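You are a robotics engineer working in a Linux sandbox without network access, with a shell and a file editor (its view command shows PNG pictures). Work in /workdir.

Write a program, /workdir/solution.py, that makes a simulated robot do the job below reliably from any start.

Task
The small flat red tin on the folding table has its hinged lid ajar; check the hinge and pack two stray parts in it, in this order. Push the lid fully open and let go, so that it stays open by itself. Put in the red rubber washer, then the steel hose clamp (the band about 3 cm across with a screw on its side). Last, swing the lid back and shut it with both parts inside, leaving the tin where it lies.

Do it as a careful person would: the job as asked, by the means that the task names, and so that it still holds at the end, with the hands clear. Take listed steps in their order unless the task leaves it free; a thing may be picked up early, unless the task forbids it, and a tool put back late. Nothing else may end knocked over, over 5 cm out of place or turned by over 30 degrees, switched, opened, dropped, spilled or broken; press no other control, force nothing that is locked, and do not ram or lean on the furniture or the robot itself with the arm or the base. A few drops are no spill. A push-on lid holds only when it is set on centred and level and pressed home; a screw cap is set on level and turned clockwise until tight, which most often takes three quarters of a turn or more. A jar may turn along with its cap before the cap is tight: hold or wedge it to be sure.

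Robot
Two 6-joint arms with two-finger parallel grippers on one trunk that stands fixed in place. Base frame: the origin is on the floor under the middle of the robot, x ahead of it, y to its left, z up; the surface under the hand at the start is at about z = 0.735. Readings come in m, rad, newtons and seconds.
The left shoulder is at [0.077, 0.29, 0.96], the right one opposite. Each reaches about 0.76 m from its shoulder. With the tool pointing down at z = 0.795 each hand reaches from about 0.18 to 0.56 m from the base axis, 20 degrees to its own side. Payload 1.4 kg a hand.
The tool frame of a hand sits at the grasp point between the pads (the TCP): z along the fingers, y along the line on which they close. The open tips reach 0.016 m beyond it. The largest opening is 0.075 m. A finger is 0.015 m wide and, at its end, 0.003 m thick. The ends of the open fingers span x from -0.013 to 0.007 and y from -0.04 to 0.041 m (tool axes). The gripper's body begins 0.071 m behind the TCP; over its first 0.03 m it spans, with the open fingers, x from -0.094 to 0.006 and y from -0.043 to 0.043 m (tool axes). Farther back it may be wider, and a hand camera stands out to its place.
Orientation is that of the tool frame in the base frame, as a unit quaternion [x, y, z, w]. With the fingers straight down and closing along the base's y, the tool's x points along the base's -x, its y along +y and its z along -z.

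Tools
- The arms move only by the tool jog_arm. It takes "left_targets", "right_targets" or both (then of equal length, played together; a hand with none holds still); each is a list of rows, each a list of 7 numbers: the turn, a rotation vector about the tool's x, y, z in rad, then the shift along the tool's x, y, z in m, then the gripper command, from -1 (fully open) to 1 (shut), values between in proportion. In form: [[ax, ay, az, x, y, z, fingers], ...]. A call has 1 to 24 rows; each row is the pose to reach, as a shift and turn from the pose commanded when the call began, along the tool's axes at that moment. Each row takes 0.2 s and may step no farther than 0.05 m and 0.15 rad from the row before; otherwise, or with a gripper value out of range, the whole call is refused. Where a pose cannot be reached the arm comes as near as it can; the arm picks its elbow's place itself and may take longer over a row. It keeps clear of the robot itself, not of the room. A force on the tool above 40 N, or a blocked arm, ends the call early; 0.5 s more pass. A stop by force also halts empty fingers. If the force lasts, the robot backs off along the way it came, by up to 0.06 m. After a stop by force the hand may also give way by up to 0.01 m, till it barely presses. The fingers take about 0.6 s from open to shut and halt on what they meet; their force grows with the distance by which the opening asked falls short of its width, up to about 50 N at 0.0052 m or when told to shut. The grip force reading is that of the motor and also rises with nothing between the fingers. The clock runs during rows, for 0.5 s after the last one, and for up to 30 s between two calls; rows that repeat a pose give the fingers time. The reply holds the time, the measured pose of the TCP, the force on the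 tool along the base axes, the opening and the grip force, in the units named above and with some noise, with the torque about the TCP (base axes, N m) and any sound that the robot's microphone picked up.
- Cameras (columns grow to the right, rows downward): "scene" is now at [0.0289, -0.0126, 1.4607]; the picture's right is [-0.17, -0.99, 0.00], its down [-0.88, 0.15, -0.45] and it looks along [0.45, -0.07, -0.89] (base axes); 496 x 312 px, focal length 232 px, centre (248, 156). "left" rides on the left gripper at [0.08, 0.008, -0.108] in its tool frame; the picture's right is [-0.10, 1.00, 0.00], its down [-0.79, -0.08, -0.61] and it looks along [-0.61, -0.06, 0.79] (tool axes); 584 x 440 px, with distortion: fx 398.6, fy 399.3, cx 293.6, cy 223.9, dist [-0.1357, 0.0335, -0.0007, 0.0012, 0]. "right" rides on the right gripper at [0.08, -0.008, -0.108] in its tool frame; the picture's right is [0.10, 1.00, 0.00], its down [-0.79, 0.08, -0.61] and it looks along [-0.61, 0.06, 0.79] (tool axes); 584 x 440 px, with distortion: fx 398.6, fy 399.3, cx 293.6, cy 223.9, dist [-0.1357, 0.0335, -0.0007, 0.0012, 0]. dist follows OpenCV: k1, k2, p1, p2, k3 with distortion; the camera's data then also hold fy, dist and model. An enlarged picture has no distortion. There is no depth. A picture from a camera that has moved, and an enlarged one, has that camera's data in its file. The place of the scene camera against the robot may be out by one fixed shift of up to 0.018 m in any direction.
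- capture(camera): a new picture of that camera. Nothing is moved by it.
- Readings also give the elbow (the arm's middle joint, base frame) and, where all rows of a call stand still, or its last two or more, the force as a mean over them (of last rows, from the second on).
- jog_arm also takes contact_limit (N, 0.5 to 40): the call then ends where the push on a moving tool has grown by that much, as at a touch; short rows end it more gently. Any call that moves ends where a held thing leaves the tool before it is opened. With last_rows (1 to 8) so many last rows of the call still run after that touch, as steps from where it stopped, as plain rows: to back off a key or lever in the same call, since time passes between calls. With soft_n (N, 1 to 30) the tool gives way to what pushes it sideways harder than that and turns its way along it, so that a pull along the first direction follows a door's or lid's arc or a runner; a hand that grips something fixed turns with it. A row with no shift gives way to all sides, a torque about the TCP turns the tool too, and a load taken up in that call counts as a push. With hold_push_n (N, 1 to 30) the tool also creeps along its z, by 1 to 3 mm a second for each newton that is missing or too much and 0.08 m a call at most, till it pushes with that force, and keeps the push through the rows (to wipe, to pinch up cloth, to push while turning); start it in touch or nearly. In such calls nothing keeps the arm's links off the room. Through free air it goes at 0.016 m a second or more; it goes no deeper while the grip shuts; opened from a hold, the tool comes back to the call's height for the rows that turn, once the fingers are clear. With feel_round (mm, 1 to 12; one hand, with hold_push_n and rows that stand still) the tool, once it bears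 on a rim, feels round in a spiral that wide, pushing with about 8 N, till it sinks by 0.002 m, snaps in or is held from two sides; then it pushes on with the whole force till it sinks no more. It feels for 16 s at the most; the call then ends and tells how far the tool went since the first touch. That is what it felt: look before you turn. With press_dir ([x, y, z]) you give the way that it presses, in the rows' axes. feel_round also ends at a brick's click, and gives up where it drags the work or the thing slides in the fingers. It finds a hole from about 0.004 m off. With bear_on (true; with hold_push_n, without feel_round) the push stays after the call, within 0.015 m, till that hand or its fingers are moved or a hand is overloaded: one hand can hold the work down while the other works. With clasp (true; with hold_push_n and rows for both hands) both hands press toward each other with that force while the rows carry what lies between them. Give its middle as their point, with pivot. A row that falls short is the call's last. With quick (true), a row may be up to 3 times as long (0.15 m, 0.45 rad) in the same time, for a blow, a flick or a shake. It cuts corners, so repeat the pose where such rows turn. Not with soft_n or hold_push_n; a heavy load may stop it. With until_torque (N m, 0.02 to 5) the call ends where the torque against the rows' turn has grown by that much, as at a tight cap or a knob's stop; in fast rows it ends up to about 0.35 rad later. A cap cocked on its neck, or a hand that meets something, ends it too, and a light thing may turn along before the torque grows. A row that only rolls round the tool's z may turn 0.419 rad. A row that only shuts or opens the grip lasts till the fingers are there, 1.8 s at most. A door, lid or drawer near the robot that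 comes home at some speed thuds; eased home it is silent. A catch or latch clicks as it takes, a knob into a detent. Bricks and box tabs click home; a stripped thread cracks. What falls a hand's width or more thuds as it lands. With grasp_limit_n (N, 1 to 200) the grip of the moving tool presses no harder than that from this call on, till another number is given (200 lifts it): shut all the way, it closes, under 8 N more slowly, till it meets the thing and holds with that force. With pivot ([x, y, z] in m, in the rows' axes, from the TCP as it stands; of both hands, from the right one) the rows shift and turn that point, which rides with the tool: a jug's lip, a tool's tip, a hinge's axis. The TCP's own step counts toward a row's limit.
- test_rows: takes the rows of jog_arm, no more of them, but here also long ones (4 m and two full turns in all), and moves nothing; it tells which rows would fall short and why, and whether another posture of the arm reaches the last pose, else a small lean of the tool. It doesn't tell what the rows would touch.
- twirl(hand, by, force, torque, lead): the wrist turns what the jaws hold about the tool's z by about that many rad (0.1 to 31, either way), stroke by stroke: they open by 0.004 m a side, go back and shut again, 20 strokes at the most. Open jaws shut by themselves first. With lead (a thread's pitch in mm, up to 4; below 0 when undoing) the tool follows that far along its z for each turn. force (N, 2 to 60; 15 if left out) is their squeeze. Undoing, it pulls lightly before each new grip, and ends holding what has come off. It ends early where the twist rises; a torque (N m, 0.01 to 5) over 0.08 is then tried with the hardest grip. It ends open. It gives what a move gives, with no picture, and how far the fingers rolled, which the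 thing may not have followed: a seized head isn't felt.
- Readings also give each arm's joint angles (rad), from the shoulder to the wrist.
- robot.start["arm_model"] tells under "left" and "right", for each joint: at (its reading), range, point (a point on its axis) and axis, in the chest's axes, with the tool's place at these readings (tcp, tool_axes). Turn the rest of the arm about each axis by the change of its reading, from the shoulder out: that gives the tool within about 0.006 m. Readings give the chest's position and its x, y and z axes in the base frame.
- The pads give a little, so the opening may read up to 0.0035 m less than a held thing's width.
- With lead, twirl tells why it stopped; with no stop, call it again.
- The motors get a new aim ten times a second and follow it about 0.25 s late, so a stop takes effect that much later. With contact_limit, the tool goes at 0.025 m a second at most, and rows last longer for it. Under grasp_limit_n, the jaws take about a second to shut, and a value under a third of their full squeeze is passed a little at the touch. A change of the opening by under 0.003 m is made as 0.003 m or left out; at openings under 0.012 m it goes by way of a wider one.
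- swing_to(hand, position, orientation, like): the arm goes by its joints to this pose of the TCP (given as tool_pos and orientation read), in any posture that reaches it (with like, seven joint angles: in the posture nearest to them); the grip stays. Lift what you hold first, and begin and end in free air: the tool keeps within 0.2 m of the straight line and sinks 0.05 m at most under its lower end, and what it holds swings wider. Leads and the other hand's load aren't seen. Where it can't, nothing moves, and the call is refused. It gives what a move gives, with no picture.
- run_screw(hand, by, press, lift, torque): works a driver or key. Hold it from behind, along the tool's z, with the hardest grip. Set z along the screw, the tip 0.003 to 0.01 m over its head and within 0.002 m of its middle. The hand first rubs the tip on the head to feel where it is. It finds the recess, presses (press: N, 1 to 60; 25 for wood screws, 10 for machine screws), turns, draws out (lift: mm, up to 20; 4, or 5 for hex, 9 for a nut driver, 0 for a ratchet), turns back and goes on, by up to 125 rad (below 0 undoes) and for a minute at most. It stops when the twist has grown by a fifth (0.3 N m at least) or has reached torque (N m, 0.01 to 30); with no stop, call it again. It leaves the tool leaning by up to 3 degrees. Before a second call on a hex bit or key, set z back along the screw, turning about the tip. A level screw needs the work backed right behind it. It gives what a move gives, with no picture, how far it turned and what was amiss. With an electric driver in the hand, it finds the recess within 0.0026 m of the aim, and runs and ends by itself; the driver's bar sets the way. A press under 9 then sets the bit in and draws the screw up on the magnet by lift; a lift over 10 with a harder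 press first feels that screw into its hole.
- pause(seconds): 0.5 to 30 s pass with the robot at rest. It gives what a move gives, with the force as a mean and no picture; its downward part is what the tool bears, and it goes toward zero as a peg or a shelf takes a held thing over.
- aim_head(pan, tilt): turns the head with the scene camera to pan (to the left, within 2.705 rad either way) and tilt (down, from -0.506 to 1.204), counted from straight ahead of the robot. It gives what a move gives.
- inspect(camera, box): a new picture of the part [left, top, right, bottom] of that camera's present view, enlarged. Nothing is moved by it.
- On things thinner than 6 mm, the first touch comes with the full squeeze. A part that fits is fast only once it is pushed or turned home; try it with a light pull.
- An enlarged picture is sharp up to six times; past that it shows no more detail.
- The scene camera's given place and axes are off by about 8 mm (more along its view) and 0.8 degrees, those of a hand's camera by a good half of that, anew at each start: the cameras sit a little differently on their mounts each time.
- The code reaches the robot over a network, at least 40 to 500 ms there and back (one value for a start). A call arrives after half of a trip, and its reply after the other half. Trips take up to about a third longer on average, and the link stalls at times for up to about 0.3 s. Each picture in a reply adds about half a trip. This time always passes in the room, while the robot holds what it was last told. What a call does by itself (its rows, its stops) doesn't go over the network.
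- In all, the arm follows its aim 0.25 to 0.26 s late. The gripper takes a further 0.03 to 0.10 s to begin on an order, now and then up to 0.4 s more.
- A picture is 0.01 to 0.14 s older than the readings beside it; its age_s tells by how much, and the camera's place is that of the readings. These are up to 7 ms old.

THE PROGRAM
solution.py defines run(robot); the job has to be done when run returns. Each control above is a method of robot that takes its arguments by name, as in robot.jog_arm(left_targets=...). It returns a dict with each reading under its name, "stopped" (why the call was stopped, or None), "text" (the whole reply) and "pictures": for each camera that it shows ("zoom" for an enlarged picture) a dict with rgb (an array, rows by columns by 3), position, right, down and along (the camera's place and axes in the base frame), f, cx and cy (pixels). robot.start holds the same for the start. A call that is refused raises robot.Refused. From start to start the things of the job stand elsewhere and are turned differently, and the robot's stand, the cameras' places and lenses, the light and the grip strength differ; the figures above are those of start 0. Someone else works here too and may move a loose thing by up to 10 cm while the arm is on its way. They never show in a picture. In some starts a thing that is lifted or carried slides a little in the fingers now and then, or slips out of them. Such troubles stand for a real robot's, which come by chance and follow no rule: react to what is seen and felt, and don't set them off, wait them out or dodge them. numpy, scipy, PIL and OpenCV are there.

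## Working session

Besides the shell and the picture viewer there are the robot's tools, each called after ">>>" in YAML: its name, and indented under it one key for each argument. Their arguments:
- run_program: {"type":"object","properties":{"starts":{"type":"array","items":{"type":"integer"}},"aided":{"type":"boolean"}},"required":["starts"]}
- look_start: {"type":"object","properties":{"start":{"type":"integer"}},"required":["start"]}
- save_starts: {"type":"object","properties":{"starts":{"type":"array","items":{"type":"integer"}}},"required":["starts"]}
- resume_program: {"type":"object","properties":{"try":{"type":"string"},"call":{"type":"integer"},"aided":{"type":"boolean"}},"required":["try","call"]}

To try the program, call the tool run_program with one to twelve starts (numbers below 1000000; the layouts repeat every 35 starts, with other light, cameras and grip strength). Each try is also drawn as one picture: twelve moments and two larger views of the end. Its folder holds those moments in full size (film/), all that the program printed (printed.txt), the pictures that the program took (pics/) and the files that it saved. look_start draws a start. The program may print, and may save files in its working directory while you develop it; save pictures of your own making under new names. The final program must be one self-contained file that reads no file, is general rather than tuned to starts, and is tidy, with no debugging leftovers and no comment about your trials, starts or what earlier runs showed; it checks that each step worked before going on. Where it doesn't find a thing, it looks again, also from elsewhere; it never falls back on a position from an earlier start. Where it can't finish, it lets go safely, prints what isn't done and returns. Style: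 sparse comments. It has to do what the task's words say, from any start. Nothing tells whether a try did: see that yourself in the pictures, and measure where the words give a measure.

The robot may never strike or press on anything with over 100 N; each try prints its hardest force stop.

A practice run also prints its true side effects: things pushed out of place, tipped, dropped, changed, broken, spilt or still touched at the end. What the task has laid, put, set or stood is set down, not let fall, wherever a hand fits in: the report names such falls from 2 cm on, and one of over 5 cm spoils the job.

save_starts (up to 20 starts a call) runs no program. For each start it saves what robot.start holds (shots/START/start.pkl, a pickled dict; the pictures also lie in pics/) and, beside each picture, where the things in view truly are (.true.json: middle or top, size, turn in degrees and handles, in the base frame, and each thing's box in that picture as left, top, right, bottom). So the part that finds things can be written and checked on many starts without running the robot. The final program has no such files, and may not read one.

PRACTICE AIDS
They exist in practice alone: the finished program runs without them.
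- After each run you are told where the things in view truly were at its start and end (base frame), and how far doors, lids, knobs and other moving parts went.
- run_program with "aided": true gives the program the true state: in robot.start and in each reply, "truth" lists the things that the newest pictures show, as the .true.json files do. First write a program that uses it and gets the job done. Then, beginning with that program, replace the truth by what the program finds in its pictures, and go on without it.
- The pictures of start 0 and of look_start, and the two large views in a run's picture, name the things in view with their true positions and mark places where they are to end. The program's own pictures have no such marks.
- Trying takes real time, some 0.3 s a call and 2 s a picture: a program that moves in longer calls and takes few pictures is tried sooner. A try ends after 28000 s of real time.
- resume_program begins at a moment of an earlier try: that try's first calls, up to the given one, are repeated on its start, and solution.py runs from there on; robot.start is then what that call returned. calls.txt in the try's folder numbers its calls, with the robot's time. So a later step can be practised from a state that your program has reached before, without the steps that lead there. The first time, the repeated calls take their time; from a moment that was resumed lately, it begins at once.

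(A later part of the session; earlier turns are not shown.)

```bash
cd /workdir/dev; cat src/06_job.py
```

```text
# ---------------------------------------------------------------- the job

class Job:
    OPEN_ENOUGH, HALF_SHUT, SHUT_ENOUGH = 126 * DEG, 55 * DEG, 2.5 * DEG
    PLAIN = 0.555
    NEAR_TILES = list(product([0.33, 0.52], [-0.1, 0.17]))
    FAR_TILES = [(0.33, 0.4), (0.52, 0.4), (0.7, 0.25), (0.7, -0.05), (0.42, -0.35)]

    def __init__(self, robot):
        self.robot, self.model, self.ground = robot, Model(robot.start), Ground()
        self.arms = {name: Arm(robot, self.model, name) for name in SIDES}
        self.arms["left"].other, self.arms["right"].other = self.arms["right"], self.arms["left"]
        self.parts = [Part("washer", red=True, bore=0.0028, radius=0.0105, reach=0.0105, height=0.006, jaws=0.039),
                      Part("hose clamp", red=False, bore=0.011, radius=0.012, reach=0.019, height=0.009, jaws=0.047)]
        self.head, self.random, self.failures = None, np.random.default_rng(0), 0
        self.calibrated = self.opened = self.shut = False

    # ------------------------------------------------------------ looking

    def picture(self, camera, box=None):
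        """A picture, with the places marked that the arms hide in it."""
        if box is None:
            view = View.of(camera, self.robot.capture(camera=camera)["pictures"][camera])
        else:
            view = View.of(camera, self.robot.inspect(camera=camera, box=box)["pictures"]["zoom"])
        seen, hidden = self.model.corrected(view), np.zeros(view.rgb.shape[:2], np.uint8)
        for arm in self.arms.values():
            faces = np.vstack([finger_points(arm.opening), finger_points(arm.opening, outside=False)])
            fingers = seen.project(placed(faces, *arm.pose))
            for finger in (fingers[0::2], fingers[1::2]) if seen.depth(arm.pose[0]) > 0.05 else ():
                cv2.fillConvexPoly(hidden, cv2.convexHull(np.int32(finger)), 1)
            for ball, radius in zip(self.model.balls(arm.name, arm.q)[5:], BALL_RADII[5:]):
                if arm.name != camera and seen.depth(ball) > radius:
                    size = seen.lens[0, 0] * radius / seen.depth(ball)
                    cv2.circle(hidden, tuple(map(int, seen.project(ball))), int(size), 1, -1)
        view.hidden = cv2.dilate(hidden, np.ones((15, 15), np.uint8)) > 0
        return view

    def close_up(self, view, spot, width):
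        """A new, enlarged picture of the part of a view that is about that wide at a spot."""
        seen = self.model.corrected(view)
        size = np.array(seen.rgb.shape[1::-1])
        half = size * np.clip(seen.lens[0, 0] * width / seen.depth(spot) / size[0], 0.1, 1) / 2
        middle = np.clip(seen.project(spot), half, size - half)
        return self.picture(view.camera, [int(v) for v in np.r_[middle - half, middle + half]])

    def tin_close_up(self, width=0.3):
        return self.close_up(self.head, self.model.tin.origin + 0.02 * UP, width)

    def viewpoint(self, arm, spot, distance, roll, lean, sway=0.0):
        """The reachable posture nearest to these angles from which the hand camera sees the spot beyond the fingers."""
        out = (spot - shoulder(arm.side)) * [1, 1, 0]
        angles = np.array(list(product(np.arange(-100, 101, 10), np.arange(-20, 51, 10), [sway / 2, sway])))
        leans = Rotation.from_euler("XYZ", angles[:, ::-1] * [1, -1, 1], True).as_matrix()
        R = turn(UP * np.arctan2(out[1], out[0])) @ leans @ DOWN
        q = arm.joints(spot - R @ (self.model.mounts[arm.name][0] + distance * np.array([-0.37, 0, 0.93])), R)
        lowest = (self.model.balls(arm.name, q)[..., 2] - BALL_RADII).min(-1) - TABLE
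        lacking = np.maximum(0.05 - joint_room(q), 0) + np.maximum(0.115 - lowest, 0)
        return q[np.argmin(norm((angles - [roll, lean, sway]) * [1, 2, 1]) + 1e4 * lacking)]

    def park(self):
        for arm in sorted(self.arms.values(), key=lambda arm: -arm.pose[0][2]):
            arm.travel(PARKED)

    def measure_tin(self):
        self.model.doubt_tin(0.005, 3 * DEG, 60 * DEG)
        return self.model.track_tin(self.tin_close_up())

    def find_tin(self, matched=0.0):
        """Search the table for the tin; a fit that has matched so well already stands unless a better one is found."""
        lids, known = np.array([0, 25, 45, 65, 90, 110, 130]) * DEG, (self.model.state, self.model.spread.copy())
        for pan in (0.1, -0.35, 0.55):
            self.robot.aim_head(pan=pan, tilt=1.05)
            self.head = self.picture("scene")
            spot = np.array([0.42 * np.cos(pan - 0.1), 0.42 * np.sin(pan - 0.1), TABLE])
            if self.model.search_tin(self.close_up(self.head, spot, 0.7), lids) and self.measure_tin() > matched:
                return
            self.model.state, self.model.spread = known[0], known[1].copy()
            if matched:
                return
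        raise Failed("the tin was not found")

    def check_tin(self):
        """Measure the tin and its lid anew, with the arms out of the way."""
        self.park()
        matched = self.measure_tin()
        if matched < 0.8:
            self.find_tin(matched)

    def confirm_tin(self, arm):
        """Measure the tin from a hand that is about to touch it, and make sure that it still is where it was."""
        before, model = self.model.tin, self.model
        model.doubt_tin(0.003, 1 * DEG, 1 * DEG)
        if not model.track_tin(self.picture(arm.name)):
            view = self.tin_close_up(0.4)
            if not model.track_tin(view) and not arm.other.engaged:
                model = deepcopy(model)
                if model.search_tin(view, [before.lid]) < 0.75:
                    return
        if norm(model.tin.world(BODY_POINTS) - before.world(BODY_POINTS)).max() > 0.012:
            raise Failed("the tin has moved")

    def calibrate(self):
        self.model.forget()
        self.park()
        self.find_tin()
        for arm in self.arms.values():
            views, fits = [], 0
            for distance, *angles in [(0.34, 0, 10, 0), (0.29, 60, 10, 0), (0.29, -60, 10, 0), (0.29, 0, 0, 25),
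                                      (0.29, 0, 30, -25), (0.3, 30, 20, 15), (0.3, -30, 20, -15)]:
                arm.travel(self.viewpoint(arm, self.model.tin.origin + 0.02 * UP, distance, *angles), 0.115)
                views.append(self.picture(arm.name))
                fits += self.model.track_tin(views[-1]) > 0
                if fits == 5:
                    break
            self.model.learn_mount(views)
            before = self.model.tin
            self.check_tin()
            if fits < 3 or norm(self.model.tin.corners() - before.corners()).max() > 0.008:
                raise Failed(f"the {arm.name} hand's camera did not see the tin where the head sees it")
        self.calibrated = True

    def rounds_of_views(self):
        """Calibrated views of the table, each with its middle: first from the head, then from the hands, behind the tin."""
        for tiles in (self.NEAR_TILES + [self.model.tin.origin[:2]], self.FAR_TILES):
            middles = [np.r_[tile, TABLE] for tile in tiles]
            views = [self.model.corrected(self.close_up(self.head, middle, 0.37)) for middle in middles]
            for view in views:
                self.ground.add(view, self.model.tin)
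            yield zip(views, middles)
        origin = self.model.tin.origin
        for arm, (ahead, roll) in product(self.arms.values(), [(0.07, 70), (0.07, -70), (-0.04, 0)]):
            middle = origin + [ahead, -0.04 * arm.side, 0]
            arm.travel(self.viewpoint(arm, middle, 0.29, roll, 0), 0.115)
            view = self.model.corrected(self.picture(arm.name))
            arm.travel(PARKED)
            yield [(view, middle)]

    def behind_tin(self, place):
        """Whether the tin hides at least some of a part at this place from the head."""
        seen = self.model.corrected(self.head)
        hull = cv2.convexHull(np.float32(seen.project(self.model.tin.corners())))
        return cv2.pointPolygonTest(hull, tuple(seen.project(place)), True) > -0.018 * seen.lens[0, 0] / seen.depth(place)

    def merit(self, part, score, place):
        """A sighting's score, by how near it is to the part's last place and to the robot; 0 in clutter or under the lid."""
        tin = self.model.tin
        inside = beyond_wall(tin.local(place)) < 0
        hidden = not tin.open if inside else self.ground.at(self.ground.clutter, place) < 0.002
        moved = 0.05 if part.place is None else norm((place - part.place)[:2])
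        expected = np.interp(moved, [0.011, 0.013, 0.12, 0.15], [0.12, 0, 0, -0.08])
        remote = np.interp(norm(place[:2]), [0.58, 0.68, 0.72], [0, 0.1, 1])
        return 0.0 if hidden else score - 0.13 * part.red + expected - remote

    def find_parts(self):
        """Map the table and find both parts, looking from more places till they are plain to see."""
        tin, found = self.model.tin, [[(0.0, np.full(3, -1.0 - k), 0.0)] for k in range(len(self.parts))]
        for views in self.rounds_of_views():
            for (view, middle), (part, known) in product(views, zip(self.parts, found)):
                known += [(score, place, facing) for score, place, facing in sightings(view, part, middle, 0.19)
                          if view.camera == "scene" or self.behind_tin(place)]
            self.ground.classify()
            rated = [[(self.merit(part, score, place), place, facing) for score, place, facing in known]
                     for part, known in zip(self.parts, found)]
            best = max((pair for pair in product(*rated) if norm(pair[0][1] - pair[1][1]) > 0.016),
                       key=lambda pair: pair[0][0] + pair[1][0])
            if all(merit > self.PLAIN or part.packed and not tin.open for part, (merit, *_) in zip(self.parts, best)):
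                break
        for part, (merit, place, facing) in zip(self.parts, best):
            if merit > (self.PLAIN if part.packed or tin.open else 0.42):
                part.packed = beyond_wall(tin.local(place)) < 0
                part.place, part.facing = place + TIN_FLOOR * UP * part.packed, facing
            elif tin.open and not part.packed:
                # The one place left to look is under the open lid.
                part.place = tin.world(np.array([0, TIN_HALF[1] + 0.025, 0]))
            elif not part.packed:
                raise Failed(f"the {part.name} was not found")
        self.ground.classify(self.parts)

    def look_closely(self, arm, part):
        view = self.model.corrected(self.close_up(self.picture(arm.name), part.place, 0.11))
        for score, place, _ in sightings(view, part, part.place, 0.02):
            if score > 0.35 and norm(place - part.place) < 0.013:
                # The camera's height is a little unsure, so along its line of sight the earlier place counts too.
                ray = (place - view.position) / (place - view.position)[2]
                part.place = place + ray * [1, 1, 0] * np.clip(dot(part.place - place, ray) / dot(ray, ray), -0.002, 0.002)
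                return
        raise Failed(f"the {part.name} is not where it was")

    # ------------------------------------------------------------ the lid

    def hold_tin(self, arm, plan, hold):
        p, R, _ = plan.resting(hold)
        arm.line_up(p + 0.01 * UP, R, 0)
        self.confirm_tin(arm)
        p, R, _ = plan.resting(hold)
        arm.go_in(p + 0.01 * UP, R)
        arm.glide(p + 0.005 * UP, R, 0.003)
        arm.press(p, R, 4.5)
        if norm(arm.pose[0] - p) > 0.007:
            raise Failed("the hand did not come to rest on the tin")

    def push_lid(self, arm, plan, push):
        arm.line_up(*plan.touching(push, plan.first, LEAD_IN)[:2], 0)
        self.confirm_tin(arm)
        arm.go_in(*plan.touching(push, plan.first, LEAD_IN)[:2])
        end = plan.last + 3 * DEG * plan.opening
        easing = np.linspace(1, 0, int(abs(end - plan.first) / (2.3 * DEG)) + 4) ** 1.6
        steps = [(plan.first, 0.008), (plan.first, 0.004), *((end + (plan.first - end) * share, 0) for share in easing)]
        p, R, _ = map(np.array, zip(*[plan.touching(push, *step) for step in steps]))
        held = arm.other.pose[0]
        for rows in np.split(arm.joints(p, R), [8, 14] if arm.other.engaged else []):
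            arm.follow(rows, pressing=True)
            if norm(arm.other.pose[0] - held) > 0.006:
                raise Failed("the other hand lost its hold on the tin")
        if plan.last == 0:
            arm.press(p[-1], R[-1], 4.0)
        arm.glide(*plan.touching(push, end, 0.016)[:2], 0.006)
        arm.back_off()
        arm.travel(PARKED)

    def swing_lid(self, last):
        plan = LidPlan(self.model, self.ground, [part for part in self.parts if part.packed], last, self.random)
        cost, pusher, push, holder, hold = plan.best()
        if cost > 13:
            raise Failed("there is no room for the hands at the lid")
        if holder:
            self.hold_tin(self.arms[holder], plan, hold)
        self.push_lid(self.arms[pusher], plan, push)
        if holder:
            self.arms[holder].back_off(lift=0.01)
        self.check_tin()
        if abs(self.model.tin.lid - plan.first) < 2 * DEG:
            raise Failed("the lid did not move")

    # ------------------------------------------------------------ the parts

    def check_grip(self, arm, part):
        if not 2 * part.radius - 0.006 < arm.opening < 2 * part.reach + 0.003:
            raise Failed(f"the {part.name} is not in the fingers")

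    def carry(self, part, spots):
        """Take a part to the best of these (spot, cost) pairs and set it down there."""
        plan = CarryPlan(self.model, self.ground, part, [other for other in self.parts if other is not part])
        jitter = min(self.failures, 3) * self.random.uniform(size=plan.YAWS.shape)
        cost, name, R, (last, last_R), spot = plan.best(spots, jitter)
        if cost > 20:
            raise Failed(f"no hand can reach the {part.name}")
        arm, tin = self.arms[name], self.model.tin
        p = plan.grasping(part.place, R)
        arm.line_up(p, R, part.jaws)
        arm.glide(p - LOOK_FROM * R[:, 2], R)
        self.look_closely(arm, part)
        self.confirm_tin(arm)
        p = plan.grasping(part.place, R)
        arm.go_in(p - 0.014 * R[:, 2], R)
        arm.press(p, R, 1.6)
        too_high = np.clip(arm.pose[0][2] - p[2], 0, 0.004) * UP
        way = plan.way(name, (p, R), (last, last_R))[1]
        try:
            arm.set_opening(0, grasp_limit_n=18)
            self.check_grip(arm, part)
            part.packed = False
            arm.follow(way)
            self.check_grip(arm, part)
            self.confirm_tin(arm)
            shift = self.model.tin.world(tin.local(spot)) - spot
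            arm.go_in(last + shift + 0.012 * UP, last_R)
            arm.glide(last + shift + too_high + 0.004 * UP, last_R, 0.004)
            self.check_grip(arm, part)
        except (Failed, self.robot.Refused):
            self.put_back(arm, part, way, p + too_high, R)
            raise
        arm.set_opening(arm.opening + 0.012)
        part.place, part.packed = spot + shift, beyond_wall(tin.local(spot)) < 0
        arm.back_off()

    def put_back(self, arm, part, way, p, R):
        if arm.opening > 0.006 and norm(arm.pose[0] - p) > 0.008:
            arm.follow(arm.route(arm.q, way[norm(way - arm.q).argmin()::-1]))
            arm.glide(p + 0.002 * UP, R, 0.004)
        if arm.opening > 0.006:
            arm.set_opening(max(part.jaws, arm.opening + 0.008))

    def pack(self, part):
        self.carry(part, [(self.model.tin.world(np.array([x, y, TIN_FLOOR])), 10 * abs(abs(x) - 0.024))
                          for x, y in product([-0.034, -0.024, -0.01, 0.01, 0.024, 0.034], [-0.008, 0.002])])

    def beside_lid(self, place):
        """How far a place lies outside the patch where the open lid would keep a hand from it."""
        x, y, _ = np.moveaxis(self.model.tin.local(place), -1, 0)
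        return np.maximum(np.abs(x) - TIN_HALF[0] - 0.03, np.abs(y - TIN_HALF[1] - 0.036) - 0.036)

    def move_aside(self, part):
        """Take a part to a bare spot nearby that the open lid does not hang over."""
        tin = self.model.tin
        spots = tin.world(np.array(list(product(np.arange(-0.15, 0.16, 0.015), np.arange(-0.12, 0.19, 0.015), [0]))))
        free = np.min([self.ground.at(self.ground.bare, spots) + 0.005, self.ground.clearance(spots),
                       beyond_wall(tin.local(spots)) - 0.015, *(other.distance(spots) for other in self.parts if other is not part)], 0)
        cost = shortfall(free, 0.02, 0.045) + shortfall(self.beside_lid(spots), 0.01, 0.04) + 10 * norm(spots - part.place)
        self.carry(part, [(spots[i], cost[i]) for i in cost.argsort()[:8]])

    # ------------------------------------------------------------ the order of work

    def step(self):
        """See how things stand, and do what is due next."""
        if not self.calibrated:
            self.calibrate()
        self.check_tin()
        tin = self.model.tin
        self.opened |= tin.lid > self.OPEN_ENOUGH
        if tin.open or not all(part.packed for part in self.parts):
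            self.find_parts()
        washer, clamp = self.parts
        loose = [part for part in self.parts if not part.packed]
        covered = [part for part in loose if self.beside_lid(part.place) < 0]
        if not loose and tin.lid < self.SHUT_ENOUGH:
            self.shut = True
        elif not loose:
            self.swing_lid(self.HALF_SHUT if tin.lid > 70 * DEG else 0)
        elif covered and tin.open:
            self.swing_lid(self.HALF_SHUT)
        elif covered:
            self.move_aside(covered[0])
        elif tin.lid < self.OPEN_ENOUGH:
            self.swing_lid(FULLY_OPEN)
        elif clamp.packed:
            self.move_aside(clamp)
        else:
            self.pack(loose[0])

    def retreat(self):
        for arm in sorted(self.arms.values(), key=lambda arm: -arm.pose[0][2]):
            with suppress(Failed, self.robot.Refused):
                if arm.engaged:
                    arm.back_off(lift=0.003)
                arm.travel(PARKED)

    def undone(self):
        steps = [("open the lid", self.opened), *((f"put in the {part.name}", part.packed) for part in self.parts),
                 ("shut the lid", self.shut)]
        return [step for step, done in steps if not done]


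def run(robot):
    job = Job(robot)
    for _ in range(24):
        try:
            job.step()
        except (Failed, robot.Refused, ValueError, cv2.error) as reason:
            print(f"Backing off: {reason}")
            job.failures += 1
            job.retreat()
        if job.shut or job.failures == 10:
            break
    job.retreat()
    print("Not done: " + ", ".join(job.undone()) if job.undone() else "Done: both parts are in the tin and its lid is shut.")
```

```bash
cd /workdir/dev; cat src/01_geometry.py
```

```text
"""Open the small red tin, pack the washer and the hose clamp in it, and shut it.

The tin is lighter than its hinge is stiff, so one hand holds it down while the other pushes the lid.
The tin's known outline also serves to calibrate the arms and the cameras.
"""
from contextlib import suppress
from copy import deepcopy
from dataclasses import dataclass, replace
from itertools import permutations, product

import cv2
import numpy as np
from scipy.ndimage import distance_transform_edt, map_coordinates
from scipy.optimize import least_squares
from scipy.spatial.distance import cdist
from scipy.spatial.transform import Rotation

TABLE = 0.735
UP = np.array([0.0, 0.0, 1.0])
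DOWN = np.diag([-1.0, 1.0, -1.0])
DEG = np.pi / 180
SIDES = {"left": -1, "right": 1}


class Failed(Exception):
    pass


def turn(vector):
    return Rotation.from_rotvec(np.reshape(vector, (-1, 3))).as_matrix().reshape(*np.shape(vector), 3)


def turn_of(matrix):
    return Rotation.from_matrix(matrix).as_rotvec()


def dot(a, b):
    return (a * b).sum(-1)


def norm(a):
    return np.linalg.norm(a, axis=-1)


def placed(points, p, R):
    return points @ np.swapaxes(R, -1, -2) + np.asarray(p)[..., None, :]


# ---------------------------------------------------------------- arm and hand geometry

WRIST = np.array([-0.044, 0.0, -0.1663])
UPPER_ARM, FOREARM, CRANK, NECK = 0.264, 0.2523, 0.2402, 0.074
JOINT_LOW = np.array([-1.0, -1.45, 0.50, -1.48, 0.10, -2.0])
JOINT_HIGH = np.array([1.6, 1.95, 2.90, 1.48, 3.04, 2.0])
PARKED = np.array([-0.15, 0.0, 1.65, 1.4, 1.57, 0.0])
DECK_EDGE = np.array([0.14, 0.893])
TIP, WIDEST = 0.0157, 0.075
# x, y, depth behind the fingertips, radius
HAND_BALLS = np.array(
    [[-0.002, 0, 0.008, 0.009], [-0.002, 0, 0.026, 0.011], [-0.017, 0, 0.028, 0.011], [-0.008, 0, 0.052, 0.021],
     [-0.035, 0, 0.055, 0.021], *[[x, y, 0.088, 0.026] for x in (-0.012, -0.044, -0.076) for y in (-0.021, 0.021)],
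     [-0.044, 0, 0.12, 0.034], [-0.044, 0, 0.15, 0.034], [-0.044, 0, 0.182, 0.036], [0.005, 0, 0.162, 0.016],
     [0.045, 0, 0.15, 0.016], [0.088, 0, 0.134, 0.025]]) * [1, 1, -1, 1] + [0, 0, TIP, 0]
BALL_RADII = np.r_[HAND_BALLS[:, 3], 0.052, 0.052, 0.042, 0.042, 0.058, 0.058, 0.058]


def shoulder(side):
    return np.array([0.06, -0.3 * side, 0.96])


def joints_for(side, p, R):
    w = p + R @ WRIST - shoulder(side)
    azimuth = np.arctan2(w[..., 1], w[..., 0])
    out = np.stack([np.cos(azimuth), np.sin(azimuth), 0 * azimuth], -1)
    z = R[..., 2]
    pitch = np.arctan2(dot(z, out), z[..., 2]) % (2 * np.pi)
    sway = np.arcsin(np.clip(dot(z, np.cross(UP, out)), -1, 1))
    a, b = norm(w[..., :2]) - 0.02 - NECK * np.sin(pitch), w[..., 2] - NECK * np.cos(pitch)
    bend = np.arccos(np.clip((a * a + b * b - UPPER_ARM**2 - FOREARM**2) / (2 * UPPER_ARM * FOREARM), -1, 1))
    lift = np.arctan2(a, b) - np.arctan2(FOREARM * np.sin(bend), UPPER_ARM + FOREARM * np.cos(bend))
    unrolled = np.cos(pitch)[..., None] * out - np.sin(pitch)[..., None] * UP
    roll = np.arctan2(-dot(unrolled, R[..., 1]), dot(unrolled, R[..., 0]))
    return np.stack([side * azimuth, lift, bend + CRANK, pitch - lift - bend - CRANK,
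                     np.pi / 2 - side * sway, side * roll], -1)


def links(side, q):
    """The tool's place and axes, and points along the arm from the wrist motor to the elbow."""
    azimuth = side * q[..., 0]
    out = np.stack([np.cos(azimuth), np.sin(azimuth), 0 * azimuth], -1)

    def along(angle):
        return np.sin(angle)[..., None] * out + np.cos(angle)[..., None] * UP

    pitch = q[..., 1] + q[..., 2] + q[..., 3]
    elbow = shoulder(side) + 0.02 * out + UPPER_ARM * along(q[..., 1])
    knuckle = elbow + FOREARM * along(q[..., 1] + q[..., 2] - CRANK)
    wrist = knuckle + NECK * along(pitch)
    sway, roll = side * (np.pi / 2 - q[..., 4, None]), side * q[..., 5, None]
    z = np.cos(sway) * along(pitch) + np.sin(sway) * np.cross(UP, out)
    unrolled = along(pitch + np.pi / 2)
    x = np.cos(roll) * unrolled + np.sin(roll) * np.cross(z, unrolled)
    R = np.stack([x, np.cross(z, x), z], -1)
    corner = elbow + FOREARM * np.sin(CRANK) * along(q[..., 1] + q[..., 2] - np.pi / 2)
    chain = [wrist - 0.04 * unrolled, *np.linspace(knuckle, corner, 5), elbow]
    return wrist - R @ WRIST, R, np.stack(chain, -2)


def arm_balls(p, R, chain):
    return np.concatenate([placed(HAND_BALLS[:, :3], p, R), chain], -2)


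def ball_gaps(some, others):
    flat, shape = others.reshape(-1, 3), others.shape[:-1]
    return np.array([((cdist(balls, flat) - BALL_RADII[:, None]).min(0).reshape(shape) - BALL_RADII).min((-2, -1)) for balls in some])


def joint_room(q):
    return np.minimum(q - JOINT_LOW, JOINT_HIGH - q).min(-1)


def finger_thickness(depth):
    return np.interp(depth, [0, 0.028, 0.068], [0.0028, 0.0077, 0.026])


def finger_heel(depth):
    return np.interp(depth, [0, 0.052, 0.066], [-0.0042, -0.05, -0.092])


def finger_edges(length, step):
    """Points along the four long edges of the shut fingers, counted from their tips."""
    return np.array([[x, s * finger_thickness(depth), -depth] for depth in np.arange(0, length, step)
                     for x in (0.0065, finger_heel(depth)) for s in (-1, 1)])


def finger_points(opening, outside=True):
    """Points on the two fingers' outer or inner faces, by turns."""
    points = []
    for depth in np.r_[0:0.03:0.003, 0.03:0.08:0.008]:
        for x in np.linspace(0.0065, finger_heel(depth), 3 + int(depth / 0.012)):
            y = opening / 2 + outside * finger_thickness(depth)
            points += [[x, -y, TIP - depth], [x, y, TIP - depth]]
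    return np.array(points)


def hand_shape(opening):
    """Points on and between the fingers and on their rails, then balls for the motor and the camera, and all their radii."""
    rails = product(np.linspace(-0.094, 0.006, 7), np.linspace(-0.044, 0.044, 5), [TIP - 0.087, TIP - 0.105])
    fingers = [finger_points(opening) * [1, share, 1] for share in ([1, 0.6, 0.2] if opening else [1])]
    points = np.vstack([*fingers, list(rails)])
    return np.vstack([points, HAND_BALLS[11:, :3]]), np.r_[np.zeros(len(points)), HAND_BALLS[11:, 3]]


def leaning(settings):
    """Tool axes from rows that begin with the lean about x and y and the turn about the vertical."""
    return turn(settings[..., :3] * [1, 1, 0]) @ turn(settings[..., :3] * UP) @ DOWN


# ---------------------------------------------------------------- the tin
# Its frame: origin under its middle, x along the hinge, y toward the hinge.

TIN_HALF, TIN_HEIGHT, TIN_FLOOR, TIN_CORNER = np.array([0.060, 0.036]), 0.018, 0.004, 0.008
HINGE, LID_LENGTH, LID_INSIDE, LID_OUTSIDE = np.array([0.0, 0.037, 0.019]), 0.074, -0.005, 0.003
FULLY_OPEN = 130 * DEG
BACK_OFF, LOOK_FROM, LEAD_IN = 0.06, 0.04, 0.012


def rounded_ring(half, inset, z):
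    angle = (np.arange(4)[:, None] * np.pi / 2 + np.linspace(0, np.pi / 2, 5)).ravel()
    corner = np.repeat([[1, 1], [-1, 1], [-1, -1], [1, -1]], 5, 0) * (half - TIN_CORNER)
    return np.c_[corner + (TIN_CORNER - inset) * np.c_[np.cos(angle), np.sin(angle)], np.full(20, z)]


BODY_POINTS = np.vstack([rounded_ring(TIN_HALF, i, z) for i, z in [(0.0018, 0), (0, 0.0018), (0, TIN_HEIGHT)]])
LID_POINTS = np.vstack([rounded_ring(TIN_HALF + 0.0008, i, z)
                        for i, z in [(0, 0.0142), (0, 0.0197), (0.0007, 0.0213), (0.0023, 0.022)]])


def lid_axes(angle):
    """Rows: along the hinge, from the hinge to the free edge, out of the lid's top."""
    c, s = np.cos(angle), np.sin(angle)
    return np.array([[1, 0, 0], [0, -c, s], [0, s, c]])


def box_distance(*beyond):
    """The distance from a box, negative inside it, given how far a point lies beyond it along each axis."""
    return np.sqrt((np.maximum(beyond, 0) ** 2).sum(0)) + np.minimum(np.max(beyond, 0), 0)


def beyond_wall(points):
    return box_distance(*(np.abs(points[..., k]) - TIN_HALF[k] + TIN_CORNER for k in range(2))) - TIN_CORNER


def wall_distance(points):
    return np.hypot(beyond_wall(points), np.maximum(points[..., 2] - TIN_HEIGHT, 0))


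def lid_distance(points, first, last):
    """Distance to the space that the lid sweeps between two angles."""
    x, y, z = np.moveaxis(points - HINGE, -1, 0)
    radius, angle = np.hypot(y, z), (np.arctan2(z, -y) + np.pi / 2) % (2 * np.pi) - np.pi / 2
    off = angle - np.clip(angle, min(first, last), max(first, last))
    r, n = radius * np.cos(off), radius * np.sin(off)
    return box_distance(np.abs(x) - TIN_HALF[0] - 0.001, np.maximum(r - LID_LENGTH, -r), np.maximum(n - LID_OUTSIDE, LID_INSIDE - n))


@dataclass
class Tin:
    x: float
    y: float
    yaw: float
    lid: float

    @property
    def origin(self):
        return np.array([self.x, self.y, TABLE])

    @property
    def axes(self):
        return turn(UP * self.yaw)

    @property
    def open(self):
        return self.lid > 100 * DEG

    def world(self, points):
        return points @ self.axes.T + self.origin

    def local(self, points):
        return (points - self.origin) @ self.axes

    def corners(self):
        return self.world(np.vstack([BODY_POINTS, (LID_POINTS - HINGE) @ turn([-self.lid, 0, 0]).T + HINGE]))


@dataclass
class Part:
    """A ring that lies flat. Its place is under its middle; facing is the direction of what sticks out of it."""
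    name: str
    red: bool
    bore: float
    radius: float
    reach: float
    height: float
    jaws: float
    place: np.ndarray = None
    facing: float = 0.0
    packed: bool = False

    def distance(self, points):
        x, y, z = np.moveaxis(points - self.place, -1, 0)
        return np.hypot(np.maximum(np.hypot(x, y) - self.reach, 0), np.maximum(z - self.height, 0))
```

```bash
cd /workdir/dev; cat src/02_model.py; cat src/03_parts.py
```

```text
# ---------------------------------------------------------------- pictures and calibration

@dataclass
class View:
    camera: str
    rgb: np.ndarray
    position: np.ndarray
    axes: np.ndarray
    lens: np.ndarray
    dist: np.ndarray
    hidden: np.ndarray = None

    @staticmethod
    def of(camera, picture):
        axes = Rotation.from_matrix(np.c_[picture["right"], picture["down"], picture["along"]]).as_matrix()
        lens = np.array([[picture["f"], 0, picture["cx"]], [0, picture.get("fy", picture["f"]), picture["cy"]], [0, 0, 1]])
        return View(camera, np.asarray(picture["rgb"]), np.array(picture["position"], float), axes, lens,
                    np.array(picture.get("dist", np.zeros(5)), float))

    def depth(self, points):
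        return (points - self.position) @ self.axes[:, 2]

    def project(self, points):
        seen = (points - self.position) @ self.axes
        x, y = np.moveaxis(np.clip(seen[..., :2] / np.maximum(seen[..., 2:], 1e-3), -1.6, 1.6), -1, 0)
        k1, k2, p1, p2, k3 = self.dist
        r = x * x + y * y
        gain = 1 + r * (k1 + r * (k2 + r * k3))
        bent = np.stack([x * gain + 2 * p1 * x * y + p2 * (r + 2 * x * x),
                         y * gain + 2 * p2 * x * y + p1 * (r + 2 * y * y)], -1)
        return bent * np.diag(self.lens)[:2] + self.lens[:2, 2]

    def on_plane(self, pixel, z):
        flat = cv2.undistortPoints(np.array([[pixel]], float), self.lens, self.dist).ravel()
        ray = self.axes @ np.r_[flat, 1]
        return self.position + ray * (z - self.position[2]) / min(ray[2], -0.05)

    def shows(self, pixels):
        return sample(~self.hidden * 1.0, pixels) > 0.99


def sample(image, pixels):
    return map_coordinates(image, [pixels[..., 1], pixels[..., 0]], order=1)


def balanced(rgb, blur):
    image = cv2.GaussianBlur(rgb.astype(np.float32), (0, 0), blur)
    some = image[::4, ::4].reshape(-1, 3)
    grey = some[(some.max(1) < 245) & (some.min(1) > 60) & (some.max(1) < 1.35 * some.min(1))]
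    return image / np.median(grey / grey.mean(1)[:, None], 0) if len(grey) > 50 else image


def redness(image):
    """Each pixel's red chroma, and from 0 to 1 whether it is red paint rather than brown or a red glow in a shadow."""
    r, g, b = np.moveaxis(image, -1, 0)
    chroma = r - 2 * g + b
    share, brown = chroma / (r + g + 12), (g - b) / (np.abs(r - g) + 6)
    return chroma, np.clip(np.min([10 * share - 0.5, np.maximum(10 * share - 2.4, chroma / 10 - 0.9), 3.3 - 10 * brown], 0), 0, 1)


def fingertip_offset(view):
    """The shift of a hand camera (given in tool axes) that puts the open fingers where its picture shows them."""
    strokes = []
    for s in (-1, 1):
        y, edge = s * WIDEST / 2, [s * (WIDEST / 2 + finger_thickness(d)) for d in (0.002, 0.024)]
        strokes += [([0.0065, edge[0], TIP - 0.002], [0.0065, edge[1], TIP - 0.024], 14, [0, s, 0]),
                    ([0.0065, y + s * 0.0006, TIP], [0.0065, y + s * 0.0022, TIP], 3, UP),
                    ([0.0045, y, TIP], [-0.0032, y, TIP], 6, UP),
                    ([-0.0051, y, TIP - 0.001], [-0.0183, y, TIP - 0.016], 12, [-1, 0, 0])]
    points = np.vstack([np.linspace(a, b, n) for a, b, n, _ in strokes])
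    pixels = view.project(points)
    tangent = view.project(points + np.vstack([[np.subtract(b, a) / 20] * n for a, b, n, _ in strokes])) - pixels
    outward = view.project(points + np.vstack([[out] * n for *_, n, out in strokes]) * 0.001) - pixels
    normal = tangent[:, ::-1] * [1, -1] / norm(tangent)[:, None]
    normal *= np.sign(dot(outward, normal))[:, None]
    grey = cv2.GaussianBlur(view.rgb.astype(np.float32).mean(2), (0, 0), 0.7)
    tried = pixels + np.mgrid[-34:35, -34:35].reshape(2, -1).T[:, None]
    step = np.clip(np.log((sample(grey, tried + 2 * normal) + 15) / (sample(grey, tried - 2 * normal) + 15)), -0.3, 0.6)
    near = np.vstack([tried[step[:, half].sum(1).argmax(), half] for half in np.split(np.arange(len(points)), 2)])
    across = near[:, None] + normal[:, None] * np.linspace(-3, 3, 25)[:, None]
    slope = sample(grey, across + 0.6 * normal[:, None]) - sample(grey, across - 0.6 * normal[:, None])
    found, good = across[np.arange(len(points)), slope.argmax(1)], slope.max(1) > 8
    fit = least_squares(lambda shift: good * dot(view.project(points - shift) - found, normal), np.zeros(3),
                        loss="cauchy", f_scale=0.7, x_scale=0.001)
    return fit.x if (good & (np.abs(fit.fun) < 1)).mean() > 0.8 else None


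def outline(view, tin):
    """Points on the tin's silhouette, as weights of its corners, and their outward normals in the picture."""
    corners = view.project(tin.corners()).astype(np.float32)
    split = len(BODY_POINTS)
    hulls = [cv2.convexHull(corners[a:b], returnPoints=False)[:, 0] + a for a, b in [(0, split), (split, None)]]
    weights, normals = [], []
    for hull, other in (hulls, hulls[::-1]):
        ahead = np.roll(hull, -1)
        side = corners[ahead] - corners[hull]
        run = np.r_[0, np.cumsum(norm(side))]
        at = np.arange(0, run[-1], max(run[-1] / 110, 3))
        k = np.searchsorted(run, at, side="right") - 1
        share = ((at - run[k]) / norm(side[k]))[:, None]
        weight = np.eye(len(corners))[hull[k]] * (1 - share) + np.eye(len(corners))[ahead[k]] * share
        normal = side[k, ::-1] * [1, -1] / norm(side[k])[:, None]
        free = [all(cv2.pointPolygonTest(corners[other], tuple(map(float, p + out * n)), True) < most
                    for out, most in [(0, 0.0), (3, -2.0)]) for p, n in zip(weight @ corners, normal)]
        weights.append(weight[free])
        normals.append(normal[free])
    return np.vstack(weights), np.vstack(normals)


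def red_edges(red, pixels, normals, reach):
    """Where red paint ends along each normal, and a weight: low where red bleeds into a dark shadow, 0 for no edge."""
    offsets = np.arange(-reach - 3, reach + 6.1, 0.5)
    across = pixels[:, None] + normals[:, None] * offsets[:, None]
    chroma, paint = sample(red[0], across), sample(red[1], across)
    slope = chroma[:, 5:-13] - chroma[:, 7:-11]
    weight = (slope > 2.5) * (paint[:, 1:-17] > 0.6) * np.where(paint[:, 12:-6] < 0.4, 1, 0.3 * (paint[:, 18:] < 0.4))
    weight[:, 1:-1] *= (slope[:, 1:-1] >= slope[:, :-2]) & (slope[:, 1:-1] >= slope[:, 2:])
    i, j = np.arange(len(pixels)), (slope * weight**2)[:, 1:-1].argmax(1) + 1
    a, b, c = slope[i, j - 1], slope[i, j], slope[i, j + 1]
    between = (weight[i, j] > 0) * 0.25 * (a - c) / (a - 2 * b + c - 1e-6)
    return pixels + normals * (offsets[j + 6] + between)[:, None], weight[i, j]


def red_patches(view, red):
    """A third-size picture: 1 where red, 0 where not, in between where an arm hides the table."""
    patches = np.where(view.hidden, 0.4, red[1]).astype(np.float32)
    return cv2.resize(patches, None, fx=1 / 3, fy=1 / 3, interpolation=cv2.INTER_AREA)


def match_silhouette(view, patches, tin, reach):
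    """How well the tin's silhouette covers red and is edged by other colours, and at what shift in pixels."""
    corners = (view.project(tin.corners()) - 1) / 3
    low = corners.min(0).astype(int) - 5
    size = corners.max(0).astype(int) + 6 - low
    shape = np.zeros(size[::-1], np.float32)
    for part in np.split(np.int32((corners - low) * 16), [len(BODY_POINTS)]):
        cv2.fillConvexPoly(shape, cv2.convexHull(part), 1, shift=4)
    border = cv2.dilate(shape, np.ones((9, 9))) - shape
    reach = int(reach / 3)
    window = cv2.warpAffine(patches, np.c_[np.eye(2), reach - low], tuple(map(int, size + 2 * reach)), borderValue=0.4)
    score = cv2.matchTemplate(window, shape / shape.sum() - border / border.sum(), cv2.TM_CCORR)
    _, best, _, at = cv2.minMaxLoc(score)
    return best, (np.array(at) - reach) * 3.0


class Model:
    """A Kalman filter over the errors of both arms and the head camera, and the tin's pose."""
    # An arm: joint offsets, shift and turn of its shoulder, turn and shift of its camera.
    ARM_SPREAD = np.r_[np.array([0.3, 0.3, 0.6, 3.6, 3.0, 2.4]) * DEG, np.repeat([0.01, 0.7 * DEG, 0.4 * DEG, 0.004], 3)]
    SLOTS = {"left": np.arange(18), "right": np.arange(18, 36), "scene": np.arange(36, 42), "tin": np.arange(42, 46)}

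    def __init__(self, start):
        self.forget()
        self.mounts = {}
        for name in SIDES:
            view, (p, R) = View.of(name, start["pictures"][name]), read_pose(start, name)
            self.mounts[name] = R.T @ (view.position - p), R.T @ view.axes

    def forget(self):
        self.state = np.zeros(46)
        self.spread = np.diag(np.r_[self.ARM_SPREAD, self.ARM_SPREAD, [0.016] * 3, [0.8 * DEG] * 3, [1.0] * 4] ** 2)

    @property
    def tin(self):
        return Tin(*self.state[self.SLOTS["tin"]])

    def doubt_tin(self, shift, yaw, lid):
        self.spread[self.SLOTS["tin"], self.SLOTS["tin"]] += np.array([shift, shift, yaw, lid]) ** 2

    def true_links(self, name, q, state=None):
        errors, base = (self.state if state is None else state)[self.SLOTS[name]], shoulder(SIDES[name])
        p, R, chain = links(SIDES[name], q + errors[:6])
        tilt, shift = turn(errors[9:12]), base + errors[6:9]
        return (p - base) @ tilt.T + shift, tilt @ R, (chain - base) @ tilt.T + shift

    def joints(self, name, p, R):
        errors, base = self.state[self.SLOTS[name]], shoulder(SIDES[name])
        tilt = turn(errors[9:12])
        return joints_for(SIDES[name], (p - base - errors[6:9]) @ tilt + base, tilt.T @ R) - errors[:6]

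    def balls(self, name, q):
        return arm_balls(*self.true_links(name, q))

    def arm_gaps(self, name, postures, other, runs):
        """The least gap between each posture of one arm and each run of the other: truly, or as read, which the robot goes by."""
        as_read = ball_gaps(arm_balls(*links(SIDES[name], postures)), arm_balls(*links(SIDES[other], runs)))
        return np.minimum(as_read, ball_gaps(self.balls(name, postures), self.balls(other, runs)))

    def corrected(self, view, state=None):
        errors = (self.state if state is None else state)[self.SLOTS[view.camera]]
        if view.camera == "scene":
            return replace(view, position=view.position + errors[:3], axes=view.axes @ turn(errors[3:]))
        place, axes = self.mounts[view.camera]
        R = view.axes @ axes.T
        p, R, _ = self.true_links(view.camera, joints_for(SIDES[view.camera], view.position - R @ place, R), state)
        twist = turn(errors[12:15])
        return replace(view, position=p + R @ (TIP * UP + twist @ (place + errors[15:] - TIP * UP)), axes=R @ twist @ axes)

    def learn_mount(self, views):
        name = views[0].camera
        place, axes = self.mounts[name]
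        offset = fingertip_offset(replace(views[0], position=place, axes=axes, rgb=np.max([v.rgb for v in views], 0)))
        if offset is not None:
            slots = self.SLOTS[name][15:]
            gain = self.spread[:, slots] @ np.linalg.inv(self.spread[np.ix_(slots, slots)] + np.eye(3) * 0.0007**2)
            self.state = self.state + gain @ (offset - self.state[slots])
            self.spread = self.spread - gain @ self.spread[slots]
        return offset is not None

    def fit(self, view, red, guess, shift):
        """Fit the tin's outline, starting from a guess shifted in the picture: share matched, state, spread."""
        slack = np.repeat([0.003 * norm(self.corrected(view).position - guess.origin), 0.15 * DEG], 3)
        prior = np.r_[self.state, np.zeros(6)]
        prior[self.SLOTS["tin"][2]] += 2 * np.pi * round((guess.yaw - self.tin.yaw) / (2 * np.pi))
        stiffness = np.diag(np.r_[np.zeros(46), slack**-2])
        stiffness[:46, :46] = np.linalg.inv(self.spread)
        x = prior.copy()
        x[self.SLOTS["tin"]] = guess.x, guess.y, guess.yaw, guess.lid
        free = np.r_[self.SLOTS[view.camera], self.SLOTS["tin"], 46:52]

        def setting(x):
            seen = self.corrected(view, x)
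            seen = replace(seen, position=seen.position + x[46:49], axes=seen.axes @ turn(x[49:]))
            return seen, Tin(*x[self.SLOTS["tin"]])

        def pixels_at(x):
            seen, tin = setting(x)
            return seen.project(weights @ tin.corners())

        for reach in (0, 14, 10, 7, 5, 3, 3):
            weights, normals = outline(*setting(x))
            pixels = pixels_at(x)
            found, good = red_edges(red, pixels, normals, reach) if reach else (pixels + shift, 1)
            shown = view.shows(found + 3 * normals) & view.shows(found - 3 * normals)
            if shown.sum() < 40:
                return 0.0, None, None
            slopes = np.zeros((len(pixels), 52))
            slopes[:, free] = np.array([dot(pixels_at(x + step) - pixels, normals) for step in np.eye(52)[free] * 1e-5]).T / 1e-5
            miss, step = dot(found - pixels, normals), np.zeros(52)
            for scale in (2.0, 1.0, 0.5, 0.25):
                left = miss - slopes @ step
                trust = good * shown / (1 + (left / max(scale * reach, 0.7)) ** 2) if reach else shown / 50
                information = stiffness + slopes.T @ (slopes * trust[:, None])
                step = np.linalg.solve(information, slopes.T @ (trust * miss) - stiffness @ (x - prior))
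            x = x + step
        matched = ((good > 0) & (good * (miss - slopes @ step) ** 2 < 1.5))[shown].mean()
        plausible = (x - prior) @ stiffness @ (x - prior) < 45
        return matched * plausible, x[:46], np.linalg.inv(information)[:46, :46]

    def accept(self, view, red, guesses):
        """Take the best fit, if it is good enough, and give the share that it matched. A shut tin looks alike both ways round."""
        fits = [(*self.fit(view, red, guess, shift), np.cos(guess.yaw - self.tin.yaw)) for guess, shift in guesses]
        matched, state, spread, _ = max(fits, key=lambda fit: fit[0] + 0.02 * fit[3], default=(0.0,) * 4)
        if matched < 0.6:
            return 0.0
        self.state, self.spread = np.r_[state[:-1], np.clip(state[-1], 0, FULLY_OPEN)], spread
        return matched

    def track_tin(self, view):
        """Update from a picture of the tin near where it is believed to be."""
        seen, red, tin = self.corrected(view), redness(balanced(view.rgb, 0.8)), self.tin
        patches, doubt = red_patches(view, red), 2 * np.sqrt(self.spread[-1, -1])
        lids = [tin.lid] + [lid for lid in np.arange(0, 131, 10) * DEG if abs(lid - tin.lid) < doubt]
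        matches = [(*match_silhouette(seen, patches, replace(tin, lid=lid), 110), lid) for lid in lids]
        matches.sort(key=lambda match: -match[0])
        return self.accept(view, red, [(replace(tin, lid=lid), shift) for _, shift, lid in matches[:2]])

    def search_tin(self, view, lids):
        """Try every red patch of the right size as the tin, turned any way."""
        seen, red = self.corrected(view), redness(balanced(view.rgb, 0.8))
        patches = red_patches(view, red)
        thick = cv2.morphologyEx(np.uint8(patches > 0.6), cv2.MORPH_OPEN, np.ones((3, 3), np.uint8))
        _, _, boxes, middles = cv2.connectedComponentsWithStats(thick)
        matches = []
        for box, middle in zip(boxes[1:], middles[1:] * 3 + 1):
            spot = seen.on_plane(middle, TABLE + 0.025)
            scale = seen.lens[0, 0] / seen.depth(spot)
            if box[4] * 9 / scale**2 < 0.002 or norm(spot[:2]) > 0.7:
                continue
            for yaw, lid in product(np.arange(0, 360, 10) * DEG, lids):
                score, shift = match_silhouette(seen, patches, Tin(*spot[:2], yaw, lid), 0.08 * scale)
                matches.append((score, Tin(*seen.on_plane(middle + shift, spot[2])[:2], yaw, lid)))
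        guesses = []
        for _, tin in sorted(matches, key=lambda match: -match[0]):
            if len(guesses) < 6 and all(norm(tin.corners() - other.corners()).max() > 0.035 for other, _ in guesses):
                guesses.append((tin, np.zeros(2)))
        before = self.spread.copy()
        self.doubt_tin(1.0, 4.0, 1.0)
        matched = self.accept(view, red, guesses)
        if not matched:
            self.spread = before
        return matched
# ---------------------------------------------------------------- finding the parts

CELL = 0.0005


def overhead(view, points):
    """The picture as it falls on a grid of points, and where it shows them."""
    pixels = view.project(points).astype(np.float32)
    shown = cv2.remap(np.uint8(~view.hidden), pixels, None, cv2.INTER_NEAREST) > 0
    return cv2.remap(balanced(view.rgb, 0.6), pixels, None, cv2.INTER_LINEAR, borderMode=cv2.BORDER_REPLICATE), shown


def level_grid(middle, half, cell):
    steps = np.arange(-round(half / cell), round(half / cell) + 1) * cell
    return middle + np.stack(np.meshgrid(steps, steps, [0.0], indexing="ij"), -1)[:, :, 0]


def edge_field(image):
    """Edge normals as complex numbers of twice their angle, of near unit size in light and shadow alike."""
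    dx, dy = np.gradient(np.log(cv2.GaussianBlur(image, (0, 0), 0.8) + 20), axis=(0, 1))
    slope = dx + 1j * dy
    return (slope**2).sum(-1) / ((np.abs(slope) ** 2).sum(-1) + 0.02**2)


def edge_match(field, points, normals):
    """For each middle, how well edges run through these points (complex, in metres) across these normals."""
    kernel = np.zeros((101, 101), complex)
    cells = np.round(np.array([points.real, points.imag]) / CELL).astype(int) + 50
    np.add.at(kernel, tuple(np.clip(cells, 0, 100)), normals**2 / len(points))
    return cv2.filter2D(field.real, -1, kernel.real.astype(np.float32)) + cv2.filter2D(field.imag, -1, kernel.imag.astype(np.float32))


def ring_map(view, part, middle, half):
    """How much each point round the middle looks like the part lying there: grid, score, edges."""
    grid = level_grid(middle + part.height * UP, half, CELL)
    image, shown = overhead(view, grid)
    field = edge_field(image) * shown
    eye = view.position - middle
    foot, ring = part.height * complex(*eye[:2]) / eye[2], np.exp(2j * np.pi * np.arange(120) / 120)
    near = ring[(ring / foot).real > 0.2 / abs(foot)]
    far = ring[np.abs(part.bore * ring + foot) < part.bore - 0.001]
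    arcs = [(0, part.radius, ring), (0, part.bore, ring[::2]), (foot, part.radius, near[::2]), (foot, part.bore, far[::2])]
    score = edge_match(field, np.concatenate([at + r * arc for at, r, arc in arcs]), np.concatenate([arc for *_, arc in arcs]))
    if part.red:
        distance = norm(level_grid(np.zeros(3), part.radius, CELL))
        face = np.float32(np.abs(distance - (part.radius + part.bore) / 2) < (part.radius - part.bore) / 3)
        score *= cv2.filter2D(redness(image)[1], -1, face / face.sum())
    return grid, score, field


def housing_match(field, part, at):
    """How plainly a screw housing sticks out of the ring at this cell, and which way."""
    side, across = np.linspace(part.radius + 0.001, part.reach - 0.0015, 10), np.linspace(-0.006, 0.006, 14)
    points = np.r_[side + 0.0068j, side - 0.0068j, part.reach - 0.0012 + 1j * across]
    turns = np.exp(1j * np.arange(0, 360, 5) * DEG)[:, None]
    cells = turns * points / CELL + complex(*at)
    found = map_coordinates(field, [cells.real, cells.imag], order=1)
    score = (found / (turns * np.repeat([1j, 1], [20, 14])) ** 2).real.mean(1)
    return score.max(), np.angle(turns[score.argmax(), 0])


def sightings(view, part, middle, half):
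    """The likeliest places of the part in a calibrated view, as (score, place, facing), the best first."""
    grid, score, _ = ring_map(view, part, middle, half + 0.02)
    peaks = np.argwhere((score == cv2.dilate(score, np.ones((21, 21)))) & (score > 0.15))
    found = []
    for peak in sorted(peaks, key=lambda peak: -score[tuple(peak)])[:8]:
        close, fine, field = ring_map(view, part, grid[tuple(peak)] - part.height * UP, 0.034)
        at = np.array(np.unravel_index(fine[52:-52, 52:-52].argmax(), (len(fine) - 104,) * 2)) + 52
        housing, facing = housing_match(field, part, at) if part.reach > part.radius else (fine[tuple(at)], 0.0)
        found.append((0.65 * fine[tuple(at)] + 0.35 * housing, close[tuple(at)] - part.height * UP, facing))
    return sorted(found, key=lambda sighting: -sighting[0])


class Ground:
    """A map of the table within reach: where it is bare, and how high other things on it may stand."""
    CELL = 0.002
    GRID = level_grid(np.array([0.45, 0.0, TABLE]), 0.45, CELL)

    def __init__(self):
        self.colours = np.full(self.GRID.shape, np.nan)
        self.eye = self.levels = self.clutter = self.bare = None

    def add(self, view, tin):
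        hidden, hull = np.uint8(view.hidden), cv2.convexHull(np.int32(view.project(tin.corners())))
        cv2.polylines(cv2.fillConvexPoly(hidden, hull, 1), [hull], True, 1, 7)
        image, shown = overhead(replace(view, hidden=hidden > 0), self.GRID)
        self.colours[shown], self.eye = image[shown], view.position

    def smoothed(self, mask, gaps, specks):
        """The mask with gaps up to one width filled, and then without specks up to another."""
        for operation, width in [(cv2.MORPH_CLOSE, gaps), (cv2.MORPH_OPEN, specks)]:
            disc = cv2.getStructuringElement(cv2.MORPH_ELLIPSE, (int(width / self.CELL) | 1,) * 2)
            mask = cv2.morphologyEx(np.uint8(mask), operation, disc)
        return mask

    def classify(self, parts=()):
        seen = np.isfinite(self.colours[..., 0])
        colours = np.nan_to_num(self.colours) + 1
        light = colours.mean(-1) / np.percentile(colours.mean(-1)[seen], 85)
        tint = 1 - colours.min(-1) / colours.max(-1)
        bare = seen & (light > 0.55) & (tint < 0.25)
        for part in parts:
            under = norm(self.GRID - part.place) < part.reach + 0.008
            seen, bare = seen & ~under, bare | under
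        # Shadows on the table are warm in tone and never quite black.
        cold = colours[..., 0] < 1.07 * colours[..., 2]
        dark = cv2.medianBlur(np.uint8(seen & ((light < 0.15) | (light < 0.42) & cold)), 3)
        things = dark | cv2.medianBlur(np.uint8(seen & (tint > 0.55) & (colours.max(-1) > 70)), 3)
        wide, boxes = self.beyond(self.smoothed(things, 0.03, 0.04)), self.beyond(self.smoothed(dark, 0.08, 0.04))
        # A box's rim stands nearer to the camera than its picture falls on the table.
        rims = self.at(boxes, self.eye + (self.GRID - self.eye) / (1 - 0.05 / (self.eye[2] - TABLE))) - 0.005
        self.levels = [(0.012, self.beyond(self.smoothed(things, 0.01, 0))), (0.05, np.min([wide, boxes, rims], 0))]
        self.clutter = np.min([wide, boxes, self.beyond(self.smoothed(things, 0.024, 0.028))], 0)
        self.bare = -self.beyond(self.smoothed(bare, 0.01, 0))

    def beyond(self, mask):
        return self.CELL * (distance_transform_edt(mask == 0) - distance_transform_edt(mask))

    def at(self, field, points):
        cells = np.moveaxis((np.atleast_2d(points) - self.GRID[0, 0])[..., :2] / self.CELL, -1, 0)
        return map_coordinates(field, cells, order=1, mode="nearest").reshape(np.shape(points)[:-1])

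    def clearance(self, points):
        return np.min([box_distance(self.at(field, points), points[..., 2] - TABLE - height) for height, field in self.levels], 0)
```

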